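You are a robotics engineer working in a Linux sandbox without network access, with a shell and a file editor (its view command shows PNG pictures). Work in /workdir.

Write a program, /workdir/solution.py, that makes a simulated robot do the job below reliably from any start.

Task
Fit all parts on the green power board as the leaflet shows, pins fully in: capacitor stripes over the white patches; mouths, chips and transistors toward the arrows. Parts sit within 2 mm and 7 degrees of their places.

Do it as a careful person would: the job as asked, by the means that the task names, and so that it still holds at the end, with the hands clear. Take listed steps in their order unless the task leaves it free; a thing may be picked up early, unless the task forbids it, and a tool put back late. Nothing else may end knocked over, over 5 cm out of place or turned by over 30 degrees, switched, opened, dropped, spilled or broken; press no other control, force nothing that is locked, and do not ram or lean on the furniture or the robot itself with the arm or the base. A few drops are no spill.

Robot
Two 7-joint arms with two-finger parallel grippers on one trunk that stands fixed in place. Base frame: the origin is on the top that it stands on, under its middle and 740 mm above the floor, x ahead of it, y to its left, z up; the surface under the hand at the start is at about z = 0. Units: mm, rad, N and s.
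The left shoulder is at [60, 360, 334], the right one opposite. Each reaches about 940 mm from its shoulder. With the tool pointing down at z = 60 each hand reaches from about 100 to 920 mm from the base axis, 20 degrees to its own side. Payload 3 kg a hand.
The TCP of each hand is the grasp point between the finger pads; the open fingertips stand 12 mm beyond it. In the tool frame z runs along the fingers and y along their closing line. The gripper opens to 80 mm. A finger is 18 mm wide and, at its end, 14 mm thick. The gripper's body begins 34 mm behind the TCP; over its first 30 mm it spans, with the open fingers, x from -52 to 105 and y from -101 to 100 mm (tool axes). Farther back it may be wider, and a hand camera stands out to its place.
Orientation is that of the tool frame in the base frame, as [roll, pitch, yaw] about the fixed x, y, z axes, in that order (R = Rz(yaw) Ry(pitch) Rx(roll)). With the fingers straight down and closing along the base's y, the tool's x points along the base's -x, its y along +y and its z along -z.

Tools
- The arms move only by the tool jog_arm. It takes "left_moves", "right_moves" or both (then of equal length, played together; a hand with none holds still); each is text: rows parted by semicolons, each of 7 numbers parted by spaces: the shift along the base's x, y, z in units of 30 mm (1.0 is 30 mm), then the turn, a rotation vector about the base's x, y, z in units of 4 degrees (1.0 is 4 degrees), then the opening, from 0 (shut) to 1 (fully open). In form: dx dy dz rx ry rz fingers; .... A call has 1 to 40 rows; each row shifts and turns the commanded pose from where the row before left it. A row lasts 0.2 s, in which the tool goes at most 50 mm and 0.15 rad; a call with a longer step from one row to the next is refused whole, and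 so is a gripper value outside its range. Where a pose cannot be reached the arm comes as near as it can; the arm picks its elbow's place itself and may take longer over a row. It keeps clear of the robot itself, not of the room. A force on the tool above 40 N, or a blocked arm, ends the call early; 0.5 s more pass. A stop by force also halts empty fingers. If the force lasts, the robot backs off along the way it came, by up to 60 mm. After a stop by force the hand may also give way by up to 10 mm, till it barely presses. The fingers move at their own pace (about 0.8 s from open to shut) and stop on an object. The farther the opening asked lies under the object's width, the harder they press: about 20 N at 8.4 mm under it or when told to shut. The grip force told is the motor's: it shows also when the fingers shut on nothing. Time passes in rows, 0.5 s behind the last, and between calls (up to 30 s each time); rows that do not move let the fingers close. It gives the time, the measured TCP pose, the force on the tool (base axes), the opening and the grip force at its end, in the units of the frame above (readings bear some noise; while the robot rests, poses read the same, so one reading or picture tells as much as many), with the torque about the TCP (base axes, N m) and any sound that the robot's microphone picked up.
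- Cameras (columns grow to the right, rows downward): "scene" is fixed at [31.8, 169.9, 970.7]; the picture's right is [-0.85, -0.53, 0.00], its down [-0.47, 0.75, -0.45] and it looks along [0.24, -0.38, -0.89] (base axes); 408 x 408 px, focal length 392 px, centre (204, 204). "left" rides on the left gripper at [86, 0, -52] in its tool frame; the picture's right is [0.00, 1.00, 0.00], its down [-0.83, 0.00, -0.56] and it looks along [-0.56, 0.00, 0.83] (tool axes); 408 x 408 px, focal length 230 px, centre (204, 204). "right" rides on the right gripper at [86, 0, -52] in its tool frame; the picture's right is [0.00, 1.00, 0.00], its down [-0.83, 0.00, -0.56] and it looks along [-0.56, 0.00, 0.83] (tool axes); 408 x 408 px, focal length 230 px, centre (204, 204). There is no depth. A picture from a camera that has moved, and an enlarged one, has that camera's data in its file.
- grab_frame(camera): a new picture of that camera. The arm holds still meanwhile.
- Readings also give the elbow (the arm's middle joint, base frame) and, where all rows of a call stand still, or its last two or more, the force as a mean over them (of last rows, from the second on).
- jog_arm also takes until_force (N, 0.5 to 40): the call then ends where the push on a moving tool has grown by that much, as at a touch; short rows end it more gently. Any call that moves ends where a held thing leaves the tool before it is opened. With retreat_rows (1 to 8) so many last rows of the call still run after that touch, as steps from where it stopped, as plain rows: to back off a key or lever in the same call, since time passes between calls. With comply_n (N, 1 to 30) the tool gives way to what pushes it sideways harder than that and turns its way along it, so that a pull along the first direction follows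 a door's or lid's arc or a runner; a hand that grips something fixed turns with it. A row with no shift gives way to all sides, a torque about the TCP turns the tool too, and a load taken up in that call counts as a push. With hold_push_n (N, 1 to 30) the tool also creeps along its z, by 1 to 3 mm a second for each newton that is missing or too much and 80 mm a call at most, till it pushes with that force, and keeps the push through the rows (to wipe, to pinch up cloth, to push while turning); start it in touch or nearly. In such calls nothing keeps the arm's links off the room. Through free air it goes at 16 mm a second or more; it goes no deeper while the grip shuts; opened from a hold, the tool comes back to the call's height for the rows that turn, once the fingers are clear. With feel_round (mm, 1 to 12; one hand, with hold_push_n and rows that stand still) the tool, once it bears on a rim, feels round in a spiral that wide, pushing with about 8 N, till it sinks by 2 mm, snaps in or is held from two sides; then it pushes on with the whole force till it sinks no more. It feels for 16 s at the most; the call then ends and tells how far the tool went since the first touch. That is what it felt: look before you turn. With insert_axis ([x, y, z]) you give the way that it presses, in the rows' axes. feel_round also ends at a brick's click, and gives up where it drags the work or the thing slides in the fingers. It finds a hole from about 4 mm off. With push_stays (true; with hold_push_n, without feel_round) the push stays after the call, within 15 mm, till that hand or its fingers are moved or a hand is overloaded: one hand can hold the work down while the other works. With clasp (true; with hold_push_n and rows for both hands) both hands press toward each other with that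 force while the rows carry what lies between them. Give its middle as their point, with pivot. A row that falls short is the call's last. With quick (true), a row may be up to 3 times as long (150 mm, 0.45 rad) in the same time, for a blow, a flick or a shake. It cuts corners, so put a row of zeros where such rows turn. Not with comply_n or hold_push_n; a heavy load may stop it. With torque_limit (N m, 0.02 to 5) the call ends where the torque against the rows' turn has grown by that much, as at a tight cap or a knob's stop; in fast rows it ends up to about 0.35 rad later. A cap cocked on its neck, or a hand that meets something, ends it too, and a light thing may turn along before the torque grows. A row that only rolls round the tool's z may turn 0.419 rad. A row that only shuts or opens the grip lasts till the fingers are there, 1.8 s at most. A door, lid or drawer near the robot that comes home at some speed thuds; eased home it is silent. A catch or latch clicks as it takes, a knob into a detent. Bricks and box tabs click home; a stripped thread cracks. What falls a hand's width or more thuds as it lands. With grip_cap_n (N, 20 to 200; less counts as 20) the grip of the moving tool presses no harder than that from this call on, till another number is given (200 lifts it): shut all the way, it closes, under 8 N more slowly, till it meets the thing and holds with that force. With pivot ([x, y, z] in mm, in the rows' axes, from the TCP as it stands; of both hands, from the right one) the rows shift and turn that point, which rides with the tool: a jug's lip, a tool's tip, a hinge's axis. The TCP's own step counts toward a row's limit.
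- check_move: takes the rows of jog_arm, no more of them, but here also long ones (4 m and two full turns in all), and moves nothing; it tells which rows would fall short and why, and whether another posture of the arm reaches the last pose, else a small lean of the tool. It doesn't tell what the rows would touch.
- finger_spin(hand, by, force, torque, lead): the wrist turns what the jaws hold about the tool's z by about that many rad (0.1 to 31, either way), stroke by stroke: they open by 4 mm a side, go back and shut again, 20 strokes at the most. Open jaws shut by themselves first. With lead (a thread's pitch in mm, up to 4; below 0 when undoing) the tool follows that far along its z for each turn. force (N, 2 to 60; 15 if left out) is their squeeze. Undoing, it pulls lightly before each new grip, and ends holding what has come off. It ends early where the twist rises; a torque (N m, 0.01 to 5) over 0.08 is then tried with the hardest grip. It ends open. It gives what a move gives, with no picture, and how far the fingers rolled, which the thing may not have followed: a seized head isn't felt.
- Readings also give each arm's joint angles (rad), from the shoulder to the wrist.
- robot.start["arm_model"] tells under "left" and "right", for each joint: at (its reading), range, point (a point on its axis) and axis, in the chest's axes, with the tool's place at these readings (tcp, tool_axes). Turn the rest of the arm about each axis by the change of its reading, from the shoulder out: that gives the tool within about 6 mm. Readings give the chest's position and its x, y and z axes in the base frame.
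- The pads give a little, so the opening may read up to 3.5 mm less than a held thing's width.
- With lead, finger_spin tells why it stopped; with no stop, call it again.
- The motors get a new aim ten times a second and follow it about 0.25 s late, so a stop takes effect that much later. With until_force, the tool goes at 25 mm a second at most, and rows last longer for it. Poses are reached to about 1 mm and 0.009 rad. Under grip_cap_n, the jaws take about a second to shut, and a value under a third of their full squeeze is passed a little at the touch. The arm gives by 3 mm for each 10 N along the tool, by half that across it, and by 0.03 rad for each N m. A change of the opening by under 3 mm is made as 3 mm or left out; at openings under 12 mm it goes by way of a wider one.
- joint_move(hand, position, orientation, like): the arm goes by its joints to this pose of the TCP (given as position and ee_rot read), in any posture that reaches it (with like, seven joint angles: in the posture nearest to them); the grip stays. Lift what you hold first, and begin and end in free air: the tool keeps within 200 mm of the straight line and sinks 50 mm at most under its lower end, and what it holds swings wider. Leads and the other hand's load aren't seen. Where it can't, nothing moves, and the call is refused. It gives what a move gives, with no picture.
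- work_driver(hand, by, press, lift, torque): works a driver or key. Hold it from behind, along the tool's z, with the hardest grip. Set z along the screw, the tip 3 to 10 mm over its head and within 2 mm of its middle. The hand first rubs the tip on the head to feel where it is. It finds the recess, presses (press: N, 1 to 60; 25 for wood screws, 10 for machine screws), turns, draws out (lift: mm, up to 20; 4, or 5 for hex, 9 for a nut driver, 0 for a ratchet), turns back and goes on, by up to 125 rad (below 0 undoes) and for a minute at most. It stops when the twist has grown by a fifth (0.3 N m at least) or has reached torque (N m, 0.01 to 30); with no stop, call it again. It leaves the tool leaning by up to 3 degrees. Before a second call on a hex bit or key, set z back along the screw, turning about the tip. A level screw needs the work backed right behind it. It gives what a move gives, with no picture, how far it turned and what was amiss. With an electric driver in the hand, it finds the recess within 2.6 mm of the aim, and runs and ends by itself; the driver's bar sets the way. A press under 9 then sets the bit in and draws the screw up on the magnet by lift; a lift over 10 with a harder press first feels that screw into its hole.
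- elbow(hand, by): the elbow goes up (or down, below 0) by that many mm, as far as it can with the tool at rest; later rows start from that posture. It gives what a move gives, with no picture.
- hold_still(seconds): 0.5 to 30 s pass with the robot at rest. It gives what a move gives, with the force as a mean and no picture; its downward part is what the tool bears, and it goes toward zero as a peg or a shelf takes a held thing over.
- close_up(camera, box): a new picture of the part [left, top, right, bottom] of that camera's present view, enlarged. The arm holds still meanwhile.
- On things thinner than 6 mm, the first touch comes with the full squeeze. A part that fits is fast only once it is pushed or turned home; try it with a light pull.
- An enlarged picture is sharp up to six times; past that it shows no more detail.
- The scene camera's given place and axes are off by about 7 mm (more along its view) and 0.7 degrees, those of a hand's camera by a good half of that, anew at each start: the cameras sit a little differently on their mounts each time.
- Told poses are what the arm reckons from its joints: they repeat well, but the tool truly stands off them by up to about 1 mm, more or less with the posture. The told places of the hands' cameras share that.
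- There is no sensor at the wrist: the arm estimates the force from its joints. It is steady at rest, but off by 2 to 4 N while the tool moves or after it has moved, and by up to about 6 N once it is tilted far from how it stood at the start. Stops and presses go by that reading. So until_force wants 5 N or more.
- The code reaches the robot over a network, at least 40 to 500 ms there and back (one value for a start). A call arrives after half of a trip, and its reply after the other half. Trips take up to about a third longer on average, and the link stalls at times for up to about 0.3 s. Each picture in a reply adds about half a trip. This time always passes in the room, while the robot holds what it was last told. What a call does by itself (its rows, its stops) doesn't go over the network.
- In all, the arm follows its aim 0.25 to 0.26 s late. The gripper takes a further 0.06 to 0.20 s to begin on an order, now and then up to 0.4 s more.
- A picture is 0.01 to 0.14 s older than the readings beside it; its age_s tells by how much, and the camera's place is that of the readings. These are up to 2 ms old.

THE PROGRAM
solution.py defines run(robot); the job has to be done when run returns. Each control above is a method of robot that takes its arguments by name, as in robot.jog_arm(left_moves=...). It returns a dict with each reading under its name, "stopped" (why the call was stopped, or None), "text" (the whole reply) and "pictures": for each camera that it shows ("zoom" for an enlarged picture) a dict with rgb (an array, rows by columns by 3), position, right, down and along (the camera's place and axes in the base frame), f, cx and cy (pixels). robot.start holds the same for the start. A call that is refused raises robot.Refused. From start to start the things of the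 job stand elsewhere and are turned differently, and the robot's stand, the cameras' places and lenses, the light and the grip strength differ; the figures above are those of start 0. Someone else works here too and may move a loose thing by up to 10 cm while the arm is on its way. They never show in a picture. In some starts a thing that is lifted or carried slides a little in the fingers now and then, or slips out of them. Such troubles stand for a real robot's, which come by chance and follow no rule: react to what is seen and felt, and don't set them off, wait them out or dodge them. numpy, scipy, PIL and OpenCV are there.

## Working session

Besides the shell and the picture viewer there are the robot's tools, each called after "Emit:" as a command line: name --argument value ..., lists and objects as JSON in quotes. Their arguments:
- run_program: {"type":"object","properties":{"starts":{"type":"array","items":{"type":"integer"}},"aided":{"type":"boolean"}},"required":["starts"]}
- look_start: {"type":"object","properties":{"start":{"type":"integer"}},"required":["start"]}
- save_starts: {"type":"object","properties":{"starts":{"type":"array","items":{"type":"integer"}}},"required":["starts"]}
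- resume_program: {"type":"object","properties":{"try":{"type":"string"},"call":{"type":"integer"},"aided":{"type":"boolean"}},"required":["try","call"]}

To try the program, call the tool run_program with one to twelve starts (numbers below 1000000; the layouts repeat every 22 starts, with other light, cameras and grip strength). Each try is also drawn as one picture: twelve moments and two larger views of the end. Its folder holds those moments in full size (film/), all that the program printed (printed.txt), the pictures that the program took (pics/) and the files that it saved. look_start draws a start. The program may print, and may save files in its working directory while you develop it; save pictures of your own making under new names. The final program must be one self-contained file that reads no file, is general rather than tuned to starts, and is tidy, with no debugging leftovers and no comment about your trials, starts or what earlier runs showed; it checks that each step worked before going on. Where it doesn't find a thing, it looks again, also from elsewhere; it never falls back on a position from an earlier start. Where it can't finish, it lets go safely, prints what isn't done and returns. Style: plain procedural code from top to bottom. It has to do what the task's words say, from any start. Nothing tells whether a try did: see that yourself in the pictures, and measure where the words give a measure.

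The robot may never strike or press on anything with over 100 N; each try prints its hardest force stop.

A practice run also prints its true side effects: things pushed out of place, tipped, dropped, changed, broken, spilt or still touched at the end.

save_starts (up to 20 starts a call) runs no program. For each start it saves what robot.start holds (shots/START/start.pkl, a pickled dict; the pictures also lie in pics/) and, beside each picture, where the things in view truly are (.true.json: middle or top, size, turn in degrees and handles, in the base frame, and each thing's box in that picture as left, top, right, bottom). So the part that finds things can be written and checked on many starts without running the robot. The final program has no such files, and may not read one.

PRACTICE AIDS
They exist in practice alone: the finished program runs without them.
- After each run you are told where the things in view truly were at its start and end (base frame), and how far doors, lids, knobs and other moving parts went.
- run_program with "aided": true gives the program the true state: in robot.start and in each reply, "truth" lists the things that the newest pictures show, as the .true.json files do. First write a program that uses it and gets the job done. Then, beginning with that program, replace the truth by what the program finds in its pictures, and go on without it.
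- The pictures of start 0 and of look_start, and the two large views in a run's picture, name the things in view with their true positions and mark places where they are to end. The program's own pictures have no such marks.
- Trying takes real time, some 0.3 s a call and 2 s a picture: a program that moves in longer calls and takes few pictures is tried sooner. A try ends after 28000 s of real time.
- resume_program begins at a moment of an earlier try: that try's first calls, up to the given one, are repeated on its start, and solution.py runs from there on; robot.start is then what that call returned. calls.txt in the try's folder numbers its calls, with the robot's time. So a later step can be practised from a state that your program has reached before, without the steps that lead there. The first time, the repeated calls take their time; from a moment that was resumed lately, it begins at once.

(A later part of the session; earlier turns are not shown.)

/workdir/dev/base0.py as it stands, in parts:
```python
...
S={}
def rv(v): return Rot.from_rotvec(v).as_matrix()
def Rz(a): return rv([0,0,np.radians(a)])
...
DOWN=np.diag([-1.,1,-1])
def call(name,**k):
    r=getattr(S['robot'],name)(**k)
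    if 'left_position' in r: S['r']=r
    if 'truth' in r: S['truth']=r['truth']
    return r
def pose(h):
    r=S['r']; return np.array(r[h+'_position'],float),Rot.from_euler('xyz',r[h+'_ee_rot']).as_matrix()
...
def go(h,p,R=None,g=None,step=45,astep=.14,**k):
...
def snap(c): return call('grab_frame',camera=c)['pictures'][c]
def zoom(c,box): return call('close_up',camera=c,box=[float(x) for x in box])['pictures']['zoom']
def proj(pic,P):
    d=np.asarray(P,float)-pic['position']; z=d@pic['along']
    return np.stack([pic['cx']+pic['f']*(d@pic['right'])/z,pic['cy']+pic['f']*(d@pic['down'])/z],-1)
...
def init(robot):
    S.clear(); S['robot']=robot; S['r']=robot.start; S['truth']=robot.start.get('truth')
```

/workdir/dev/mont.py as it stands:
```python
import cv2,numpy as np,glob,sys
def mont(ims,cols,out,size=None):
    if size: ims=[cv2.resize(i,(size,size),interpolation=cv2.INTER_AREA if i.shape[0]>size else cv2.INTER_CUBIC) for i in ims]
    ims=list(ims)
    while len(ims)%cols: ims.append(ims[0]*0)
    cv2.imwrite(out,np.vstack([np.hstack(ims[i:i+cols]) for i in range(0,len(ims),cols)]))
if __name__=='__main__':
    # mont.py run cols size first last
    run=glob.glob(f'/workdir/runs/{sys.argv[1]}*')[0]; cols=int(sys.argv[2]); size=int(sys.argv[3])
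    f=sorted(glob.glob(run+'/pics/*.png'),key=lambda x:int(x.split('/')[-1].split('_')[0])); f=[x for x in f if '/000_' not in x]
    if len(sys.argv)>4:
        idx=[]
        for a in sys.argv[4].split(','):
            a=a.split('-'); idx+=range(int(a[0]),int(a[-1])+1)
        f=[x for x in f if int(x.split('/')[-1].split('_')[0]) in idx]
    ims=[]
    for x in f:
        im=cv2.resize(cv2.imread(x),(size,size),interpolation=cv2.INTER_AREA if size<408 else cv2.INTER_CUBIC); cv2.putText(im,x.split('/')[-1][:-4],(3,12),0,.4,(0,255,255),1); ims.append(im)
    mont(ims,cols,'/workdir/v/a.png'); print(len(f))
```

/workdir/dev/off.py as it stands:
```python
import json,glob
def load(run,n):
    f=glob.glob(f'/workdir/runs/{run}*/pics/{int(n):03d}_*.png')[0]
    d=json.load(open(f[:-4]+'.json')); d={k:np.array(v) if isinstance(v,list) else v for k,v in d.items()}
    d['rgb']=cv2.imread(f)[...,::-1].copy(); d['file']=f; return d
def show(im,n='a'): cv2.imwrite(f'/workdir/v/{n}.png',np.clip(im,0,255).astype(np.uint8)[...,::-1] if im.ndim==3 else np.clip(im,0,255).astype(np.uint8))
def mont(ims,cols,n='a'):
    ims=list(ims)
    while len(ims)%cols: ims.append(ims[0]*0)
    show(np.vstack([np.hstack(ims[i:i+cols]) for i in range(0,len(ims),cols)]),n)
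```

Emit:
run_program --starts '[21]'

```text
start 21: the program ran to its end; ended at 182 s after 158 calls; force stops 3, the hardest at 45 N; side effects: none; picture: runs/007_start21/film.png
truly, at the start (base frame, mm): fuse holder middle [475.0, -284.0, 6.0], turned 162.0 degrees; yellow film capacitor middle [451.0, 16.0, 6.0], turned -149.0 degrees; yellow film capacitor middle [336.0, 357.0, 7.0], turned -152.0 degrees; blue relay middle [404.0, 84.0, 13.0], turned -127.0 degrees; green terminal middle [405.0, 9.0, 7.0], turned -106.0 degrees; orange terminal middle [134.0, -61.0, 7.0], turned 55.0 degrees; drum inductor middle [448.0, -167.0, 9.0], turned -110.0 degrees; drum inductor middle [449.0, -131.0, 9.0], turned -89.0 degrees; small capacitor middle [368.0, -51.0, 8.0], turned 134.0 degrees; small capacitor middle [312.0, 443.0, 8.0], turned -56.0 degrees; small capacitor middle [482.0, 242.0, 8.0], turned -30.0 degrees; small capacitor middle [71.0, 148.0, 8.0], turned 169.0 degrees; ring choke middle [105.0, 58.0, 17.0], turned 87.0 degrees; large transformer middle [455.0, -46.0, 18.0], turned 53.0 degrees; red control card middle [394.0, -453.0, 4.0], turned -114.0 degrees; large capacitor middle [-30.0, 126.0, 13.0], turned 98.0 degrees
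truly, at the end (base frame, mm): fuse holder middle [475.0, -284.0, 6.0], turned 162.0 degrees; yellow film capacitor middle [451.0, 16.0, 6.0], turned -149.0 degrees; yellow film capacitor middle [336.0, 357.0, 7.0], turned -152.0 degrees; blue relay middle [404.0, 84.0, 13.0], turned -127.0 degrees; green terminal middle [405.0, 9.0, 7.0], turned -106.0 degrees; orange terminal middle [134.0, -61.0, 7.0], turned 55.0 degrees; drum inductor middle [448.0, -167.0, 9.0], turned -110.0 degrees; drum inductor middle [449.0, -131.0, 9.0], turned -89.0 degrees; small capacitor middle [368.0, -51.0, 8.0], turned 134.0 degrees; small capacitor middle [312.0, 443.0, 8.0], turned -56.0 degrees; small capacitor middle [482.0, 242.0, 8.0], turned -30.0 degrees; small capacitor middle [71.0, 148.0, 8.0], turned 169.0 degrees; ring choke middle [105.0, 58.0, 17.0], turned 87.0 degrees; large transformer middle [455.0, -46.0, 18.0], turned 53.0 degrees; red control card middle [394.0, -453.0, 4.0], turned -114.0 degrees; large capacitor middle [-30.0, 126.0, 13.0], turned 98.0 degrees
STOP stopped in row 6 (right hand): the force on the tool passed its limit at 40 N (the readings are from after the stop); the commanded pose is now the measured one
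short right [-0.62  1.9   8.34] 1.3
STOP stopped in row 6 (right hand): the force on the tool passed its limit at 45 N (the readings are from after the stop); the commanded pose is now the measured one
short right [-31.42 -44.1   36.74] 9.6
STOP stopped in row 7 (right hand): the force on the tool passed its limit at 40 N (the readings are from after the stop); the commanded pose is now the measured one
short right [-9.18 11.59  2.23] 34.1
[ 153. -263.   13.] -90 60 right hand would fall short: row 2, 3, 4, 5, 6, 7, 8, 9, 10, 11, 12 (row 2: joint 4 at its
[ 153. -263.   13.] 170 50 right hand would fall short: row 10, 11, 12, 13, 14, 15, 16, 17, 18, 19, 20, 21, 22 (row 1
[ 153. -263.   13.] 130 50 right hand would fall short: row 6, 7, 8, 9, 10, 11, 12, 13, 14, 15, 16, 17 (row 6: joint 
[ 175. -205.   15.] -90 60 right hand would fall short: row 5, 6, 7, 8, 9, 10, 11, 12 (row 5: joint 4 at its end (1 i
[ 175. -205.   15.] 170 50 right hand would fall short: row 17, 18, 19, 20, 21, 22 (row 17: joint 2, 4 at its end (1 
[ 175. -205.   15.] 130 50 right hand would fall short: row 11, 12, 13, 14, 15, 16, 17 (row 11: joint 2, 4 at its end
```

```bash
cd /workdir; ls runs/007*/pics | grep png | tr '\n' ' '; python3 dev/mont.py 007 8 240
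```

```text
000_left.png 000_right.png 000_scene.png 005_zoom.png 008_zoom.png 012_zoom.png 015_zoom.png 020_zoom.png 024_zoom.png 027_zoom.png 031_zoom.png 036_zoom.png 039_zoom.png 043_zoom.png 046_zoom.png 051_zoom.png 055_zoom.png 059_zoom.png 062_zoom.png 067_zoom.png 071_zoom.png 075_zoom.png 078_zoom.png 083_zoom.png 087_zoom.png 090_zoom.png 094_zoom.png 098_zoom.png 102_zoom.png 106_zoom.png 109_zoom.png 114_zoom.png 117_zoom.png 121_zoom.png 124_zoom.png 129_zoom.png 132_zoom.png 136_zoom.png 139_zoom.png 144_zoom.png 147_zoom.png 151_zoom.png 154_zoom.png 159_zoom.png 162_zoom.png 165_zoom.png 169_zoom.png 173_zoom.png 180_zoom.png 46
```

View /workdir/v/a.png

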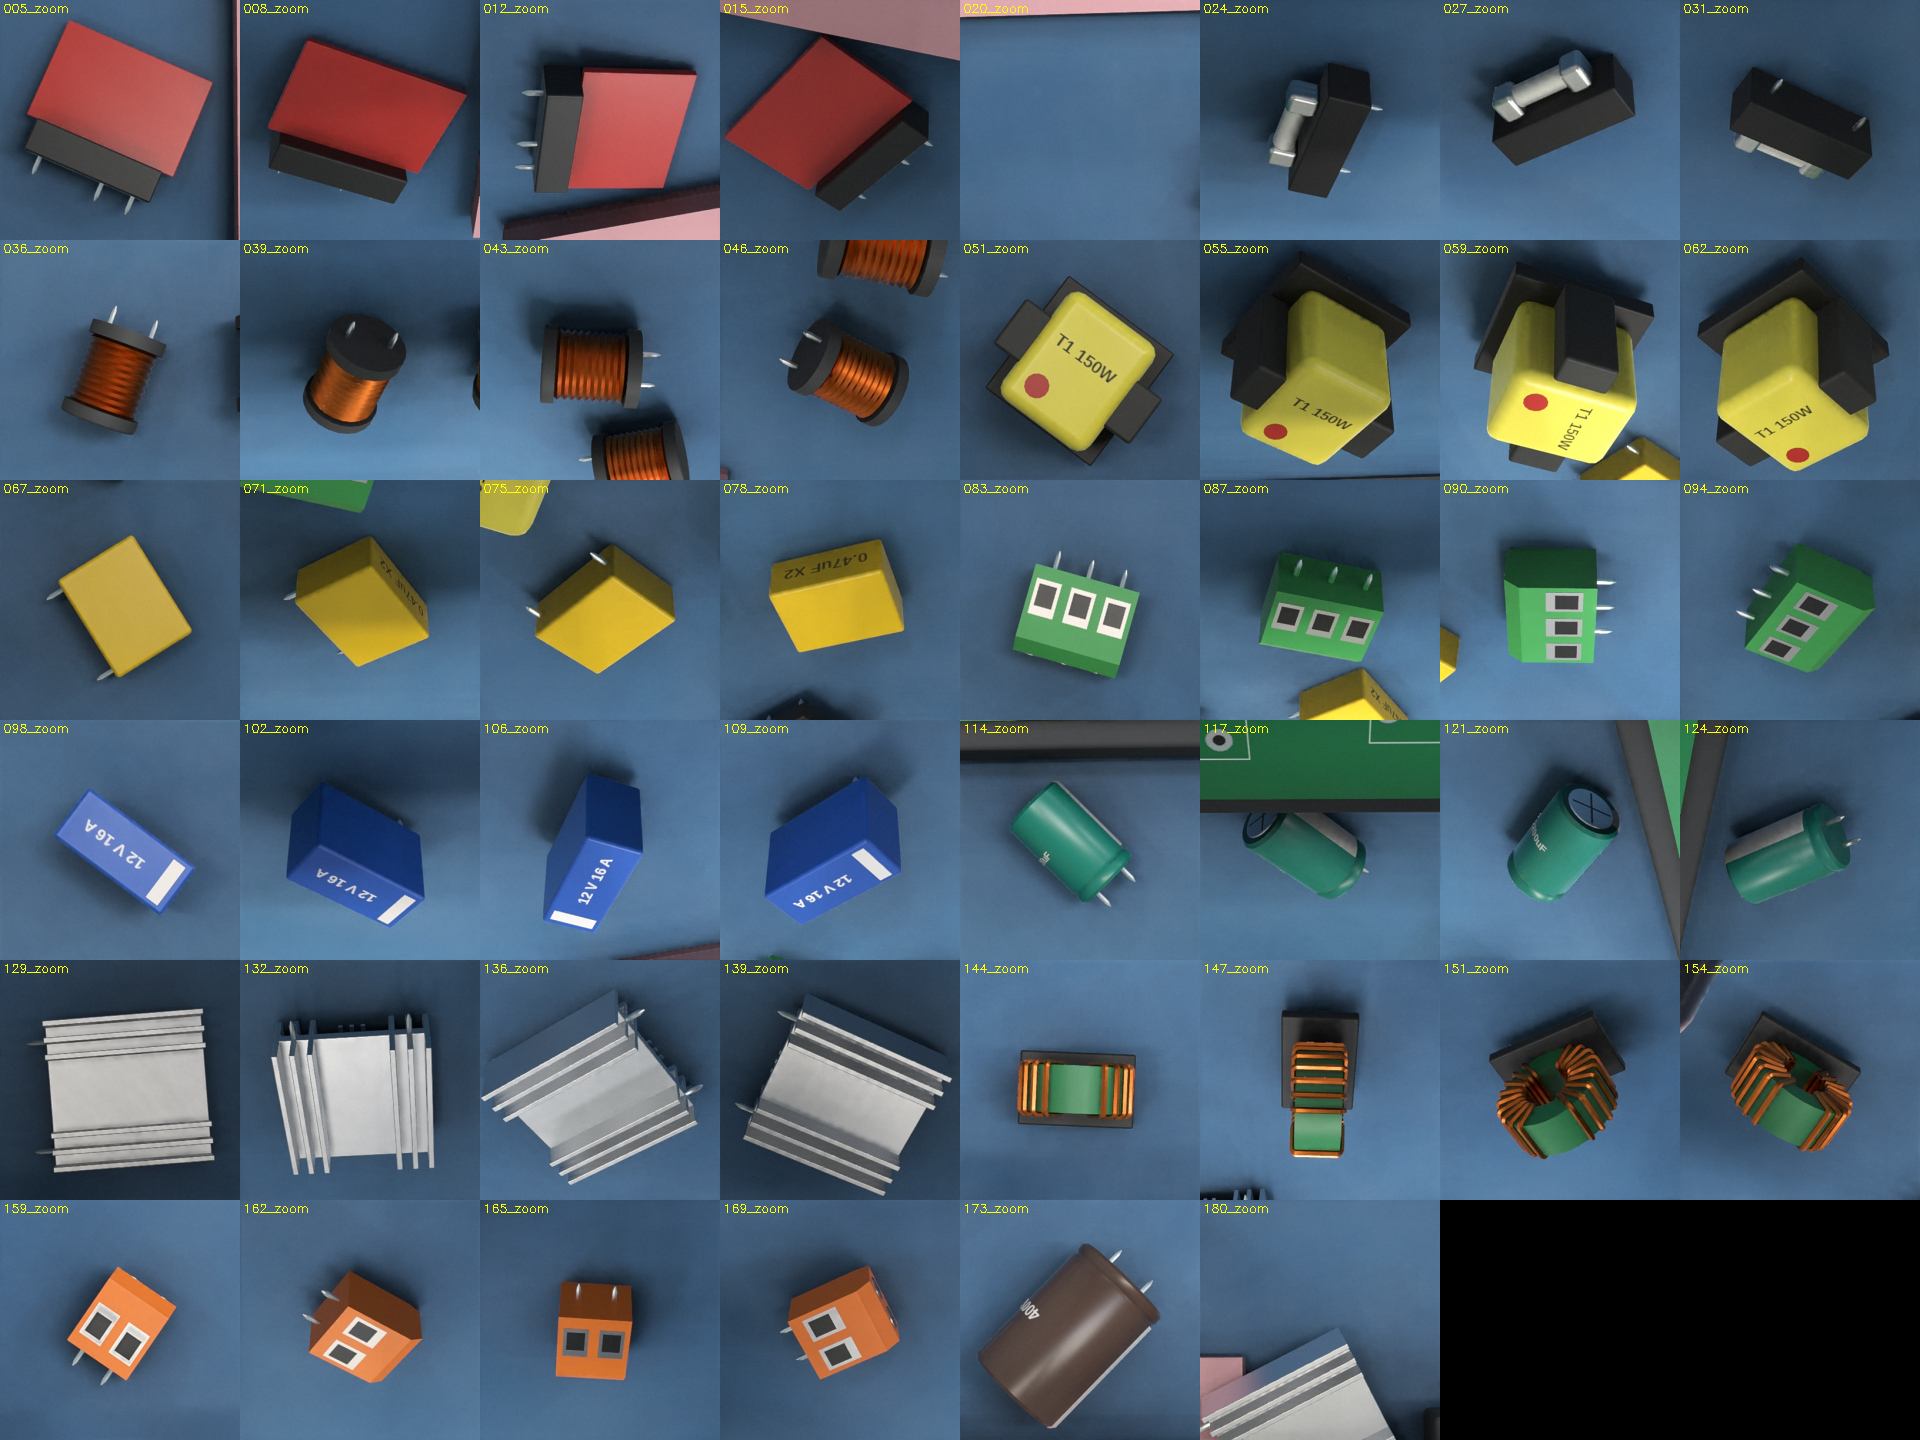

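View /workdir/runs/007_start21/film.png

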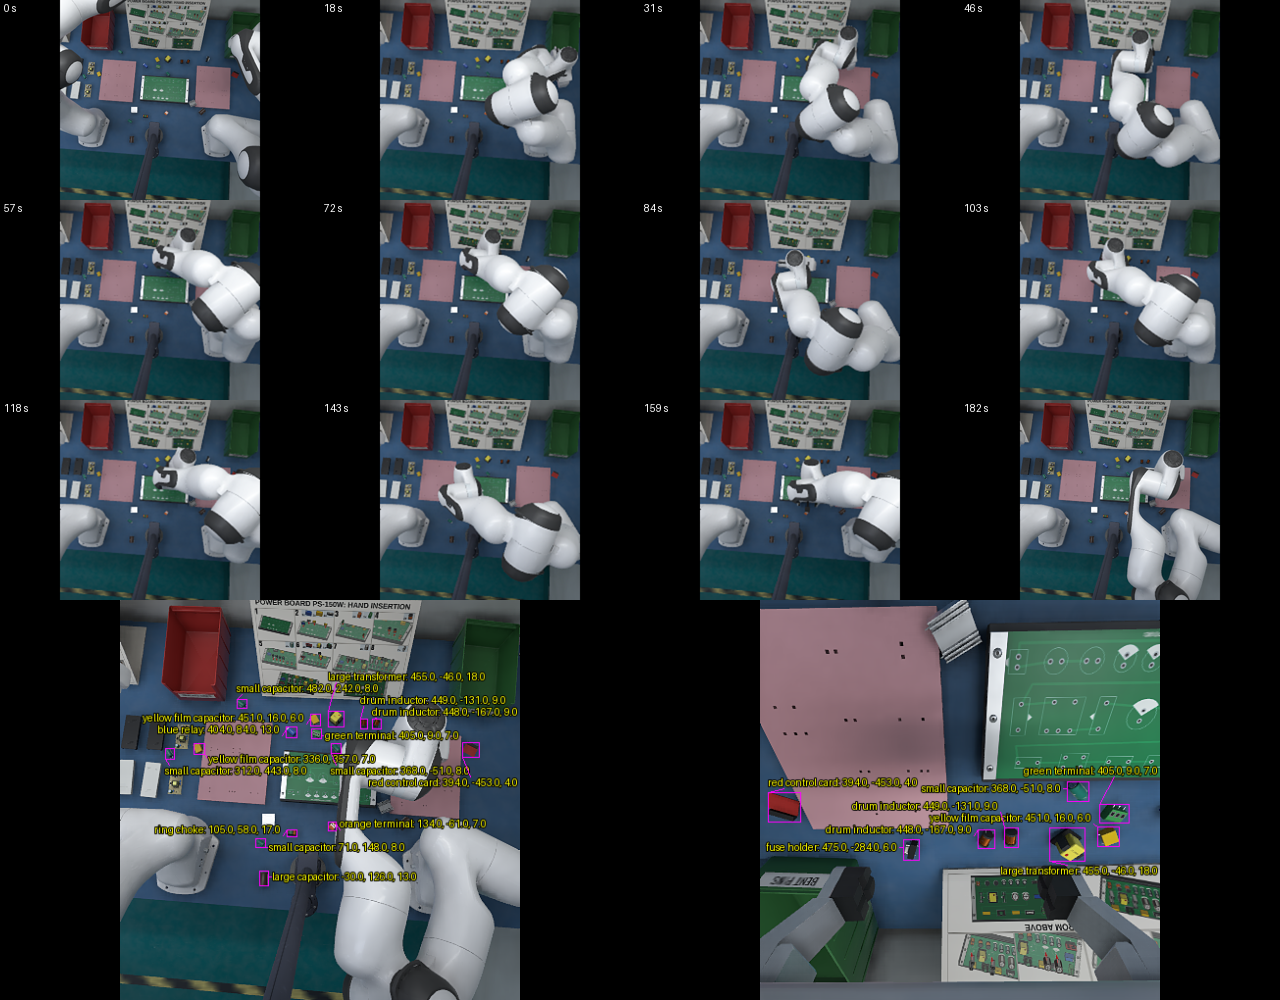

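```bash
cd /workdir; cat > /tmp/q2.py <<'E'
exec(open('/workdir/dev/base0.py').read());exec(open('/workdir/dev/off.py').read())
from scipy.optimize import least_squares
P,D=pickle.load(open('/tmp/pd.pkl','rb'))
H=[(-109,-48),(-101,-48),(-85,-48)]+[(u,-44) for u in (-55,-30,-5,20)]+[(u,-48) for u in (44,54,76,86)]+[(115,-52),(115,-44),(-107,-4),(-107,4),(-87,0),(-53,5),(-15,5),(24,12.6),(24,-12.6),(107,12.6),(107,-12.6),(53,14),(65,14),(77,14),(55,-14),(75,-14),(-107,38),(-107,46),(-107,54),(-70,50),(-48,50),(-22,50),(0,50),(30,44),(30,56),(50,44),(50,56),(80,50),(102,50)]
H=np.c_[np.array(H,float),np.zeros(len(H))]; n=len(H)
W=lambda b:H@Rz(b[3]).T+b[:3]
b0=np.array([271.2,-37.7,22,-90])
obs=[]
for k,(p,d) in enumerate(zip(P,D)):
    for q in d:
        e=np.linalg.norm(W(b0)[:,:2]-q[:2],axis=1); i=e.argmin()
        if e[i]<3.9: obs.append((k,i,*proj(p,q)))
obs=np.array(obs); K=obs[:,0].astype(int); I=obs[:,1].astype(int); print(len(obs))
C=np.array([p['position'] for p in P]); R=np.array([[p['right'],p['down'],p['along']] for p in P]); F=np.array([p['f'] for p in P]); CC=np.array([[p['cx'],p['cy']] for p in P])
grp=np.array([0]*7+[1,1,2,2,3,3,4,4,5,5])
def res(x,free):
    h=W(x[:4]); c=x[4:10]; pe=x[10:].reshape(-1,6)
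    q=np.einsum('nij,nj->ni',R[K],h[I]-C[K]); q=(q-c[:3])@rv(c[3:6]/100)
    q=q-pe[grp[K],:3]+np.cross(pe[grp[K],3:]/100,q)
    u=q[:,:2]/q[:,2:]
    e=(u-(obs[:,2:]-CC[K])/F[K,None])*q[:,2:]
    return np.r_[e.ravel(),c[:3]*.01,c[3:6]*.1,pe[:,:3].ravel()*free,pe[:,3:].ravel()*free*5]
s=least_squares(res,np.r_[b0,np.zeros(42)],args=(.2,),loss='soft_l1',f_scale=.2); x=s.x
e=s.fun[:2*len(obs)].reshape(-1,2)
print(x[:10],'med',np.median(np.abs(e)),np.percentile(np.abs(e),95)); print(x[10:].reshape(-1,6))
print([(tuple(H[i,:2].tolist()),np.median(e[I==i],0).round(2).tolist()) for i in range(n) if np.abs(np.median(e[I==i],0)).max()>.07])
E
python3 /tmp/q2.py
```

```text
241
[271.98 -37.47  23.07 -90.44   3.65   1.28  -6.35   0.34  -0.93   1.46] med 0.03898166351109168 0.209317317658033
[[ 0.25 -0.06  0.18  0.08  0.06 -0.1 ]
 [-0.13 -0.01  0.15  0.07  0.01 -0.07]
 [-0.23 -0.14 -0.03  0.05 -0.08  0.02]
 [ 0.12  0.2  -0.08 -0.28  0.7   0.31]
 [ 0.33 -0.05 -0.11 -0.07 -0.24 -0.04]
 [-0.32  0.07 -0.12  0.03 -0.03  0.01]]
[((-101.0, -48.0), [-7.03, -0.4]), ((20.0, -44.0), [-0.02, -0.09]), ((115.0, -52.0), [0.09, 0.03]), ((115.0, -44.0), [0.09, -0.0]), ((-15.0, 5.0), [0.1, -0.0]), ((-107.0, 46.0), [-8.49, 0.26]), ((-22.0, 50.0), [0.12, 0.16]), ((0.0, 50.0), [0.07, 0.13]), ((30.0, 56.0), [0.01, 0.08]), ((102.0, 50.0), [0.1, -0.02])]
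numpy/_core/fromnumeric.py:3860: RuntimeWarning: Mean of empty slice.
  return _methods._mean(a, axis=axis, dtype=dtype,
numpy/_core/_methods.py:136: RuntimeWarning: invalid value encountered in divide
  ret = um.true_divide(
```

```bash
cd /workdir; cat >> /tmp/q2.py <<'E'
for it in range(2):
    keep=np.abs(e).max(1)<1; obs=obs[keep]; K=K[keep]; I=I[keep]
    s=least_squares(res,x,args=(.2,),loss='soft_l1',f_scale=.2); x=s.x; e=s.fun[:2*len(obs)].reshape(-1,2)
print('---');print(x[:10],'med',np.median(np.abs(e)),np.percentile(np.abs(e),95)); print(x[10:].reshape(-1,6))
print([(tuple(H[i,:2].tolist()),np.median(e[I==i],0).round(2).tolist()) for i in set(I) if np.abs(np.median(e[I==i],0)).max()>.06])
E
python3 /tmp/q2.py 2>/dev/null | sed -n '/---/,$p'
```

```text
---
[271.03 -37.55  22.79 -89.89   2.31   0.46  -6.56   0.27  -0.17   0.65] med 0.020648457454770015 0.08145757851662161
[[ 0.   -0.04  0.06  0.03 -0.    0.01]
 [-0.07 -0.03  0.22  0.03 -0.01  0.04]
 [-0.03 -0.18 -0.15  0.01 -0.03 -0.04]
 [-0.22  0.12 -0.14 -0.02  0.08  0.03]
 [ 0.05  0.12  0.07 -0.08 -0.04 -0.06]
 [ 0.26  0.01 -0.07  0.01 -0.    0.01]]
[]
```

```bash
cd /workdir; cat >> dev/base0.py <<'E'
def fine(h,p,R,n=3,pr=False):
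    for i in range(n):
        go(h,p,R); p1,R1=pose(h); e=p1-p; a=np.degrees(Rot.from_matrix(R1@R.T).as_rotvec())
        if pr: print('   fine',e,a)
        if np.abs(e).max()<.15 and np.abs(a).max()<.2: break
def st(h):
    r=S['r']; return 'p %s F %s gap %.1f grip %.0f %s'%(np.array(r[h+'_position']),np.array(r[h+'_wrist_force']),r[h+'_finger_gap'],r[h+'_grip_force'],' | '.join(l for l in r['text'].split('\n') if not l.startswith(('left','right','t:','chest')))[:150])
def frame(z,x):
    z=np.array(z,float); z/=np.linalg.norm(z); x=np.array(x,float); x-=z*(x@z); x/=np.linalg.norm(x)
    return np.stack([x,np.cross(z,x),z],1)
E
cat > dev/e1.py <<'E'
def run(robot):
    init(robot); h='right'
    go('left',[350,450,400],DOWN)
    R=Rz(53)@DOWN
    go(h,[404,84,200],R,g=.35); go(h,[404,84,60],R); fine(h,np.array([404,84,24.]),R,pr=True)
    go(h,pose(h)[0],R,g=0); print(st(h))
    go(h,[404,84,100],R); print(st(h)); zoom(h,[150,230,258,338])
    B=np.array([271.03,-37.55,22.8]); RB=Rz(-89.89); T=B+RB@[-97,0,24]; R=RB@Rz(180)@DOWN
    go(h,T+[0,0,40],R); 
    for d in ((3,0),(2,0),(1.5,0),(1,0),(-3,0),(-2,0),(-1.5,0),(-1,0),(0,2),(0,1),(0,-2),(0,-1),(0,0)):
        fine(h,T+[*d,2],R,pr=d==(3,0))
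        r=call('jog_arm',right_moves=';'.join(['0 0 -0.03 0 0 0 0']*10),until_force=6)
        print(d,pose(h)[0]-T,st(h))
        if pose(h)[0][2]-T[2]<-2: zoom(h,[150,230,258,338])
        r=call('jog_arm',right_moves=';'.join(['0 0 0.06 0 0 0 0']*4)); print('     up',st(h))
    fine(h,T+[0,0,2],R)
    for i in range(6):
        call('jog_arm',right_moves=';'.join(['0 0 -0.03 0 0 0 0']*2)); print(pose(h)[0]-T,st(h))
    go(h,pose(h)[0],R,g=.3); go(h,T+[0,0,60],R); zoom(h,[150,150,258,258])
    print([t for t in S['truth'] if 'relay' in t['name']])
E
cat dev/base0.py dev/e1.py > solution.py
```

```text
(no output)
```

Emit:
run_program --starts '[21]' --aided true

```text
start 21: the program ran to its end; ended at 109 s after 90 calls; force stops 0; side effects: none; picture: runs/008_start21/film.png
truly, at the start (base frame, mm): fuse holder middle [475.0, -284.0, 6.0], turned 162.0 degrees; yellow film capacitor middle [451.0, 16.0, 6.0], turned -149.0 degrees; yellow film capacitor middle [336.0, 357.0, 7.0], turned -152.0 degrees; blue relay middle [404.0, 84.0, 13.0], turned -127.0 degrees; green terminal middle [405.0, 9.0, 7.0], turned -106.0 degrees; orange terminal middle [134.0, -61.0, 7.0], turned 55.0 degrees; drum inductor middle [448.0, -167.0, 9.0], turned -110.0 degrees; drum inductor middle [449.0, -131.0, 9.0], turned -89.0 degrees; small capacitor middle [368.0, -51.0, 8.0], turned 134.0 degrees; small capacitor middle [312.0, 443.0, 8.0], turned -56.0 degrees; small capacitor middle [482.0, 242.0, 8.0], turned -30.0 degrees; small capacitor middle [71.0, 148.0, 8.0], turned 169.0 degrees; ring choke middle [105.0, 58.0, 17.0], turned 87.0 degrees; large transformer middle [455.0, -46.0, 18.0], turned 53.0 degrees; red control card middle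 [394.0, -453.0, 4.0], turned -114.0 degrees; large capacitor middle [-30.0, 126.0, 13.0], turned 98.0 degrees
truly, at the end (base frame, mm): yellow film capacitor middle [451.0, 16.0, 6.0], turned -149.0 degrees; yellow film capacitor middle [336.0, 357.0, 7.0], turned -152.0 degrees; blue relay middle [270.0, 61.0, 30.0], turned -90.0 degrees; green terminal middle [405.0, 9.0, 7.0], turned -106.0 degrees; orange terminal middle [134.0, -61.0, 7.0], turned 55.0 degrees; small capacitor middle [368.0, -51.0, 8.0], turned 134.0 degrees; small capacitor middle [312.0, 443.0, 8.0], turned -56.0 degrees; small capacitor middle [482.0, 242.0, 8.0], turned -30.0 degrees; small capacitor middle [71.0, 148.0, 8.0], turned 169.0 degrees; ring choke middle [105.0, 58.0, 17.0], turned 87.0 degrees; large transformer middle [455.0, -46.0, 18.0], turned 53.0 degrees; large capacitor middle [-30.0, 126.0, 13.0], turned 98.0 degrees; large capacitor middle [153.0, -263.0, 13.0], turned -133.0 degrees; heat sink middle [137.0, 126.0, 7.0], turned -176.0 degrees; heat sink middle [199.0, -210.0, 12.0], turned -153.0 degrees; pink parts carrier middle [305.0, 243.0, 4.0], turned -90.0 degrees
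e on the tool changed by as much as was asked; the commanded pose now lies on the row's line, as far along as t
     up p [268.4  59.8  52.8] F [-0.1  1.5 -0.7] gap 12.3 grip 36 
(-1.5, 0) [-1.54  0.25 -6.2 ] p [269.3  59.7  40.6] F [-0.7  1.2  2.1] gap 12.3 grip 36 
     up p [269.5  59.1  46.6] F [-0.8  1.  -1.1] gap 12.3 grip 36 
(-1, 0) [-0.44  0.25 -5.9 ] p [270.4  59.7  40.9] F [-1.6  0.4  2.1] gap 12.3 grip 36 
     up p [270.2  59.6  46.7] F [-1.   0.  -0.9] gap 12.3 grip 36 
(0, 2) [ 0.46  2.35 -1.4 ] p [271.3  61.8  45.4] F [-0.9 -0.1  1.4] gap 12.3 grip 36 stopped in row 8 (right hand): the force on the tool changed by as much as was asked; the commanded pose now lies on the row's line, as far along as t
     up p [271.   61.9  52.9] F [-0.4 -0.1  0. ] gap 12.3 grip 36 
(0, 1) [ 0.36  1.15 -1.3 ] p [271.2  60.6  45.5] F [ 0.6 -0.3 -0.4] gap 12.3 grip 36 stopped in row 6 (right hand): the force on the tool changed by as much as was asked; the commanded pose now lies on the row's line, as far along as t
     up p [271.1  60.7  52.7] F [ 0.1 -0.2 -0.6] gap 12.3 grip 36 
(0, -2) [ 0.36 -1.45 -1.5 ] p [271.2  58.   45.3] F [-0.7  0.1  1.7] gap 12.3 grip 36 stopped in row 7 (right hand): the force on the tool changed by as much as was asked; the commanded pose now lies on the row's line, as far along as t
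     up p [270.7  58.3  52.4] F [-0.3 -0.3  0.4] gap 12.3 grip 36 
(0, -1) [ 0.26 -1.25 -1.3 ] p [271.1  58.2  45.5] F [-0.9 -0.6  1.9] gap 12.3 grip 36 stopped in row 7 (right hand): the force on the tool changed by as much as was asked; the commanded pose now lies on the row's line, as far along as t
     up p [271.1  58.4  52.5] F [-0.1 -0.2  0.2] gap 12.3 grip 36 
(0, 0) [-0.44  0.15 -5.8 ] p [270.4  59.6  41. ] F [ 0.2 -0.4  1.6] gap 12.3 grip 36 
     up p [271.1  59.4  47.4] F [ 0.1 -0.6 -0.3] gap 12.3 grip 36 
[-0.64  0.75  0.1 ] p [270.2  60.2  46.9] F [ 0.4 -1.1  0. ] gap 12.3 grip 36 
[-0.74  0.75 -2.4 ] p [270.1  60.2  44.4] F [ 0.4 -0.7  0.3] gap 12.3 grip 36 
[-0.64  0.75 -3.3 ] p [270.2  60.2  43.5] F [ 0.3 -0.5  0.4] gap 12.3 grip 36 
[-0.64  0.85 -4.7 ] p [270.2  60.3  42.1] F [ 0.5 -0.3  0.3] gap 12.3 grip 36 
[-0.44  1.05 -5.9 ] p [270.4  60.5  40.9] F [ 0.1 -0.4  2.1] gap 12.3 grip 36 
[-0.34  1.05 -6.  ] p [270.5  60.5  40.8] F [-1.1 -0.4  8.5] gap 12.3 grip 36 
short right [-0.1 -0.2 -3.4] 0.3
[{'name': 'blue relay', 'centre': [270.0, 61.0, 30.0], 'size': [29.0, 13.0, 26.0], 'yaw': -90.0, 'tilt': 0, 'foot_top_z': [18.0, 43.0]}]
```

```bash
cd /workdir; cut -c1-110 runs/008*/printed.txt | head -32; python3 dev/mont.py 008 5 300
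```

```text
   fine [ 0.4 -1.1  0. ] [ 0.31  0.03 -0.08]
   fine [ 0.1  0.5 -0.3] [-0.31 -0.03 -0.02]
   fine [-0.1  0.6 -0.3] [-0.31 -0.03 -0.02]
p [403.9  84.5  23.6] F [ 0.  -1.1  0. ] gap 12.3 grip 36 
p [404.1  83.9 100.8] F [ 0.  -0.2 -0.4] gap 12.3 grip 36 
   fine [ 0.36  0.25 -0.5 ] [0.23 0.21 0.28]
   fine [ 0.56  0.25 -0.4 ] [-0.29  0.21 -0.29]
   fine [-0.54 -0.05  0.8 ] [ 0.29 -0.32 -0.29]
(3, 0) [ 2.86 -0.15 -1.5 ] p [273.7  59.3  45.3] F [ 0.1 -0.8  0.8] gap 12.3 grip 36 stopped in row 8 (right h
     up p [273.4  59.2  52.5] F [ 0.1 -1.1 -0.6] gap 12.3 grip 36 
(2, 0) [ 2.76 -0.25 -1.3 ] p [273.6  59.2  45.5] F [0.  0.1 0.5] gap 12.3 grip 36 stopped in row 7 (right hand
     up p [273.1  60.1  52.4] F [-0.8  0.5 -0.9] gap 12.3 grip 36 
(1.5, 0) [ 1.46 -0.15 -1.4 ] p [272.3  59.3  45.4] F [-1.2  0.5  0.5] gap 12.3 grip 36 stopped in row 7 (right
     up p [272.8  59.1  52.7] F [-1.   0.6 -0.7] gap 12.3 grip 36 
(1, 0) [ 1.46 -0.85 -1.5 ] p [272.3  58.6  45.3] F [-0.2  0.4  0.7] gap 12.3 grip 36 stopped in row 6 (right h
     up p [272.1  59.3  52.6] F [ 0.1  0.4 -0.6] gap 12.3 grip 36 
(-3, 0) [-3.34 -0.05 -1.2 ] p [267.5  59.4  45.6] F [ 0.7  0.8 -0.1] gap 12.3 grip 36 stopped in row 5 (right 
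     up p [267.6  59.9  52.7] F [-0.2  0.6 -1.2] gap 12.3 grip 36 
(-2, 0) [-2.54  0.25 -1.4 ] p [268.3  59.7  45.4] F [0.3 1.3 0.7] gap 12.3 grip 36 stopped in row 7 (right han
     up p [268.4  59.8  52.8] F [-0.1  1.5 -0.7] gap 12.3 grip 36 
(-1.5, 0) [-1.54  0.25 -6.2 ] p [269.3  59.7  40.6] F [-0.7  1.2  2.1] gap 12.3 grip 36 
     up p [269.5  59.1  46.6] F [-0.8  1.  -1.1] gap 12.3 grip 36 
(-1, 0) [-0.44  0.25 -5.9 ] p [270.4  59.7  40.9] F [-1.6  0.4  2.1] gap 12.3 grip 36 
     up p [270.2  59.6  46.7] F [-1.   0.  -0.9] gap 12.3 grip 36 
(0, 2) [ 0.46  2.35 -1.4 ] p [271.3  61.8  45.4] F [-0.9 -0.1  1.4] gap 12.3 grip 36 stopped in row 8 (right h
     up p [271.   61.9  52.9] F [-0.4 -0.1  0. ] gap 12.3 grip 36 
(0, 1) [ 0.36  1.15 -1.3 ] p [271.2  60.6  45.5] F [ 0.6 -0.3 -0.4] gap 12.3 grip 36 stopped in row 6 (right h
     up p [271.1  60.7  52.7] F [ 0.1 -0.2 -0.6] gap 12.3 grip 36 
(0, -2) [ 0.36 -1.45 -1.5 ] p [271.2  58.   45.3] F [-0.7  0.1  1.7] gap 12.3 grip 36 stopped in row 7 (right 
     up p [270.7  58.3  52.4] F [-0.3 -0.3  0.4] gap 12.3 grip 36 
(0, -1) [ 0.26 -1.25 -1.3 ] p [271.1  58.2  45.5] F [-0.9 -0.6  1.9] gap 12.3 grip 36 stopped in row 7 (right 
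     up p [271.1  58.4  52.5] F [-0.1 -0.2  0.2] gap 12.3 grip 36 
5
```

View /workdir/v/a.png

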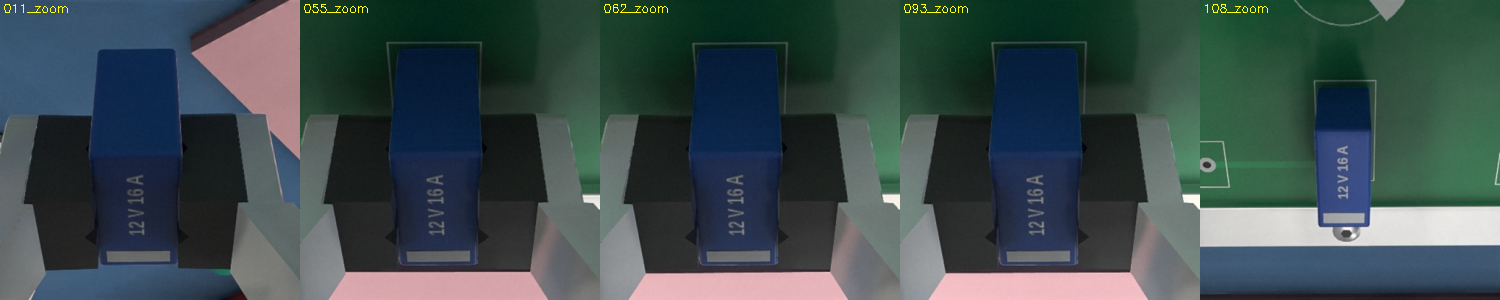

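```bash
cd /workdir; cat > dev/e1.py <<'E'
def run(robot):
    init(robot); h='right'
    go('left',[350,450,400],DOWN)
    R=Rz(90)@DOWN; T=np.array([270,60,120.])
    go(h,T,R); cmd=T.copy()
    def step(d,n=1,extra=0,**k):
        nonlocal cmd
        rs=['%.5f %.5f %.5f 0 0 0 1'%tuple(np.array(d)/30/n)]*n+['0 0 0 0 0 0 1']*extra
        call('jog_arm',right_moves=';'.join(rs),**k); cmd=cmd+d
        p,R1=pose(h); return '%s%s'%((p-cmd).round(1),np.degrees(Rot.from_matrix(R1@R.T).as_rotvec()).round(1))
    print('zero',[step([0,0,0]) for i in range(3)])
    call('hold_still',seconds=3); print(pose(h)[0]-cmd)
    print('x.3',[step([.3,0,0]) for i in range(8)])
    print('x-.3',[step([-.3,0,0]) for i in range(8)])
    print('y.3',[step([0,.3,0]) for i in range(8)])
    print('updown',[step([0,0,8*(-1)**i],2) for i in range(8)])
    print('updown+rest',[step([0,0,8*(-1)**i],2,8) for i in range(6)])
    print('updown slow',[step([0,0,4*(-1)**i],8) for i in range(6)])
    print('far',[step([50*(-1)**i,0,0],3) for i in range(4)])
    go(h,[300,-300,300],DOWN)
    go('left',[350,250,400],Rz(0)@DOWN); snap('left'); snap('right')
    go('left',[300,150,400],Rz(150)@DOWN); snap('left')
    go(h,[350,-200,400],Rz(-120)@DOWN); snap('right')
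E
cat dev/base0.py dev/e1.py > solution.py
cat > /tmp/q.py <<'E'
exec(open('/workdir/dev/base0.py').read());exec(open('/workdir/dev/off.py').read())
out=[];BP={}
for s in range(22):
    p=pickle.load(open(f'/workdir/shots/{s}/start.pkl','rb'))['pictures']['scene']
    x,y=np.meshgrid(np.arange(0,600,2.),np.arange(-600,400,2.),indexing='ij')
    uv=proj(p,np.stack([x,y,x*0+22],-1)).astype(np.float32)-.5
    im=cv2.remap(p['rgb'],uv[...,0],uv[...,1],cv2.INTER_LINEAR).astype(np.float32)
    g=((im[...,1]>1.25*im[...,0])&(im[...,1]>1.15*im[...,2])&(im[...,1]>50)).astype(np.uint8)
    g=cv2.morphologyEx(g,cv2.MORPH_CLOSE,np.ones((5,5)))
    g[250:]=0
    c=max(cv2.findContours(g,cv2.RETR_EXTERNAL,cv2.CHAIN_APPROX_NONE)[0],key=cv2.contourArea); (cy,cx),(w,h),a=cv2.minAreaRect(c)
    if w<h: w,h,a=h,w,a-90
    b=np.array([cx*2,cy*2-600,0]); BP[s]=(b,-90-a); print(s,b[:2].round(),round(-a,1),round(w*2),round(h*2),p['position'])
    v,u=np.meshgrid(np.arange(520,-480,-4.),np.arange(-750,750,4.),indexing='ij')
    uv=proj(p,np.stack([u,v,u*0],-1)@Rz(-90-a).T+b).astype(np.float32)-.5
    im=cv2.remap(p['rgb'],uv[...,0],uv[...,1],cv2.INTER_LINEAR); cv2.putText(im,str(s),(3,14),0,.5,(255,255,0),1); out.append(im)
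pickle.dump(BP,open('/workdir/dev/bp.pkl','wb'))
A=np.array(out,float); A[A.sum(-1)==0]=np.nan
show(cv2.resize(np.nan_to_num(np.nanmedian(A,0)),None,fx=4,fy=4,interpolation=cv2.INTER_CUBIC))
E
python3 /tmp/q.py 2>/dev/null
```

```text
0 [ 339. -333.] -0.7 246 145 [ 31.8 169.9 970.7]
1 [322. -40.] -0.0 248 144 [134.3 625.5 769.6]
2 [ 318. -149.] -0.0 242 144 [  38.2  -28.3 1083.4]
3 [ 320. -244.] -0.0 244 144 [-65.2 318.9 903.7]
4 [ 313. -139.] -0.0 242 142 [  38.4 -123.7 1121.3]
5 [ 323. -505.] 0.0 190 122 [  81.3 -744.7 1096.5]
6 [ 322. -239.] -0.7 247 143 [-147.3  409.9  746.4]
7 [ 310. -147.] -0.0 246 144 [178.  589.  678.4]
8 [ 317. -246.] -0.0 240 146 [ -40.1  -65.3 1484.3]
9 [301.  69.] -0.8 244 143 [ -57.7 1129.3  914.9]
10 [ 309. -228.] -0.0 240 142 [-124.3  392.7  724. ]
11 [ 326. -257.] -0.0 250 148 [-204.4  282.5  855. ]
12 [331. -64.] -0.0 244 146 [  -4.3  -76.9 1052.7]
13 [314. -37.] -0.0 242 144 [   8.5  -76.  1048.6]
14 [ 330. -220.] 0.7 245 145 [ -5.1 149.3 899.7]
15 [323. -30.] -0.0 244 146 [ -59.4  149.2 1060.9]
16 [318.  66.] -0.0 244 144 [  13.8  -20.6 1049.8]
17 [322.  58.] -0.0 252 144 [-329.8 1337.9 1073.3]
18 [299. -43.] -0.0 242 142 [  78.5   13.7 1136.4]
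19 [ 264. -199.] -0.8 244 143 [-160.6  182.1 1384.3]
20 [314. -23.] -0.0 242 144 [ 139.8  -94.5 1062.6]
21 [286. -57.] 0.5 242 141 [  59.8  -47.7 1127.7]
```

Emit:
run_program --starts '[21]'

```text
start 21: the program ran to its end; ended at 91 s after 62 calls; force stops 0; side effects: none; picture: runs/009_start21/film.png
truly, at the start (base frame, mm): fuse holder middle [475.0, -284.0, 6.0], turned 162.0 degrees; yellow film capacitor middle [451.0, 16.0, 6.0], turned -149.0 degrees; yellow film capacitor middle [336.0, 357.0, 7.0], turned -152.0 degrees; blue relay middle [404.0, 84.0, 13.0], turned -127.0 degrees; green terminal middle [405.0, 9.0, 7.0], turned -106.0 degrees; orange terminal middle [134.0, -61.0, 7.0], turned 55.0 degrees; drum inductor middle [448.0, -167.0, 9.0], turned -110.0 degrees; drum inductor middle [449.0, -131.0, 9.0], turned -89.0 degrees; small capacitor middle [368.0, -51.0, 8.0], turned 134.0 degrees; small capacitor middle [312.0, 443.0, 8.0], turned -56.0 degrees; small capacitor middle [482.0, 242.0, 8.0], turned -30.0 degrees; small capacitor middle [71.0, 148.0, 8.0], turned 169.0 degrees; ring choke middle [105.0, 58.0, 17.0], turned 87.0 degrees; large transformer middle [455.0, -46.0, 18.0], turned 53.0 degrees; red control card middle [394.0, -453.0, 4.0], turned -114.0 degrees; large capacitor middle [-30.0, 126.0, 13.0], turned 98.0 degrees
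truly, at the end (base frame, mm): fuse holder middle [475.0, -284.0, 6.0], turned 162.0 degrees; yellow film capacitor middle [451.0, 16.0, 6.0], turned -149.0 degrees; yellow film capacitor middle [336.0, 357.0, 7.0], turned -152.0 degrees; blue relay middle [404.0, 84.0, 13.0], turned -127.0 degrees; green terminal middle [405.0, 9.0, 7.0], turned -106.0 degrees; orange terminal middle [134.0, -61.0, 7.0], turned 55.0 degrees; drum inductor middle [448.0, -167.0, 9.0], turned -110.0 degrees; drum inductor middle [449.0, -131.0, 9.0], turned -89.0 degrees; small capacitor middle [368.0, -51.0, 8.0], turned 134.0 degrees; small capacitor middle [312.0, 443.0, 8.0], turned -56.0 degrees; small capacitor middle [482.0, 242.0, 8.0], turned -30.0 degrees; small capacitor middle [71.0, 148.0, 8.0], turned 169.0 degrees; ring choke middle [105.0, 58.0, 17.0], turned 87.0 degrees; large transformer middle [455.0, -46.0, 18.0], turned 53.0 degrees; red control card middle [394.0, -453.0, 4.0], turned -114.0 degrees; large capacitor middle [-30.0, 126.0, 13.0], turned 98.0 degrees
zero ['[-0.6  0.   0. ][ 0.1  0.  -0. ]', '[-0.6  0.1  0. ][ 0.1  0.  -0. ]', '[-0.6  0.   0. ][ 0.1  0.  -0. ]']
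[-0.6  0.   0. ]
x.3 ['[ 0.2 -0.1  0.1][ 0.1  0.  -0. ]', '[-0.2 -0.1  0. ][ 0.1  0.  -0. ]', '[-0.5 -0.1  0. ][ 0.1  0.  -0. ]', '[-0.8 -0.1  0. ][ 0.1  0.  -0. ]', '[-0.1  0.  -0.2][ 0.1  0.  -0. ]', '[-0.5  0.  -0.2][ 0.1  0.  -0. ]', '[-0.8  0.  -0.2][ 0.1  0.  -0. ]', '[ 0.2  0.2 -0.1][ 0.1  0.  -0. ]']
x-.3 ['[ 0.4  0.2 -0.2][ 0.1  0.  -0. ]', '[-0.  -0.2  0.1][ 0.1  0.  -0. ]', '[ 0.3 -0.1  0.2][ 0.1  0.  -0. ]', '[-0.6  0.1  0.3][ 0.1  0.  -0. ]', '[-0.2  0.1  0.4][ 0.1  0.  -0. ]', '[0.1 0.1 0.3][ 0.1  0.  -0. ]', '[0.4 0.1 0.3][ 0.1  0.  -0. ]', '[-0.4 -0.1  0.1][ 0.1  0.  -0. ]']
y.3 ['[-0.3 -0.4  0.1][ 0.1  0.  -0. ]', '[-0.2 -0.2  0.2][ 0.1  0.  -0. ]', '[-0.1 -0.6  0.3][ 0.1  0.  -0. ]', '[-0.4  0.4  0.2][ 0.1  0.  -0. ]', '[-0.3 -0.3  0.2][ 0.1  0.  -0. ]', '[-0.3 -0.6  0.2][ 0.1  0.  -0. ]', '[-0.3  0.3  0.3][ 0.1  0.  -0. ]', '[-0.4 -0.1  0.3][ 0.1  0.  -0. ]']
updown ['[-0.2 -0.2  0.7][ 0.1  0.  -0. ]', '[-0.6  0.1  0.7][ 0.1  0.  -0. ]', '[-0.6 -0.1  0.2][ 0.1  0.  -0. ]', '[-0.6 -0.2 -0.1][ 0.   0.1 -0. ]', '[-0.4  0.3  0. ][ 0.1  0.  -0. ]', '[-0.7  0.2  0.6][ 0.  0. -0.]', '[-0.5  0.2  0.1][ 0.1  0.  -0. ]', '[-0.1  0.1  0. ][ 0.1  0.  -0. ]']
updown+rest ['[-0.3  0.2  0.1][ 0.1  0.  -0. ]', '[-0.4  0.3  0.4][ 0.1  0.  -0. ]', '[-0.4  0.2  0.5][ 0.1  0.  -0. ]', '[-0.6 -0.1  0.3][ 0.1  0.  -0. ]', '[-0.7  0.1  0.1][ 0.1  0.  -0. ]', '[-0.7  0.   0.9][ 0.1  0.  -0. ]']
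updown slow ['[-0.7  0.1  0. ][ 0.1  0.  -0. ]', '[0.  0.3 0. ][ 0.1  0.  -0. ]', '[0.1 0.4 0. ][ 0.1  0.  -0. ]', '[-0.1  0.2  0.8][ 0.1  0.  -0. ]', '[-0.2  0.2 -0.4][ 0.1  0.  -0. ]', '[-0.1  0.2  0.4][ 0.1  0.  -0. ]']
far ['[-0.3 -0.2 -0.2][ 0.   0.1 -0. ]', '[-0.5 -0.4  0.5][ 0.1  0.  -0. ]', '[-0.1 -0.1 -0.3][-0.   0.1  0.1]', '[-0.1 -0.3  0.7][ 0.1 -0.1 -0. ]']
short left [ 7.3 11.3 -0.3] 18.7
```

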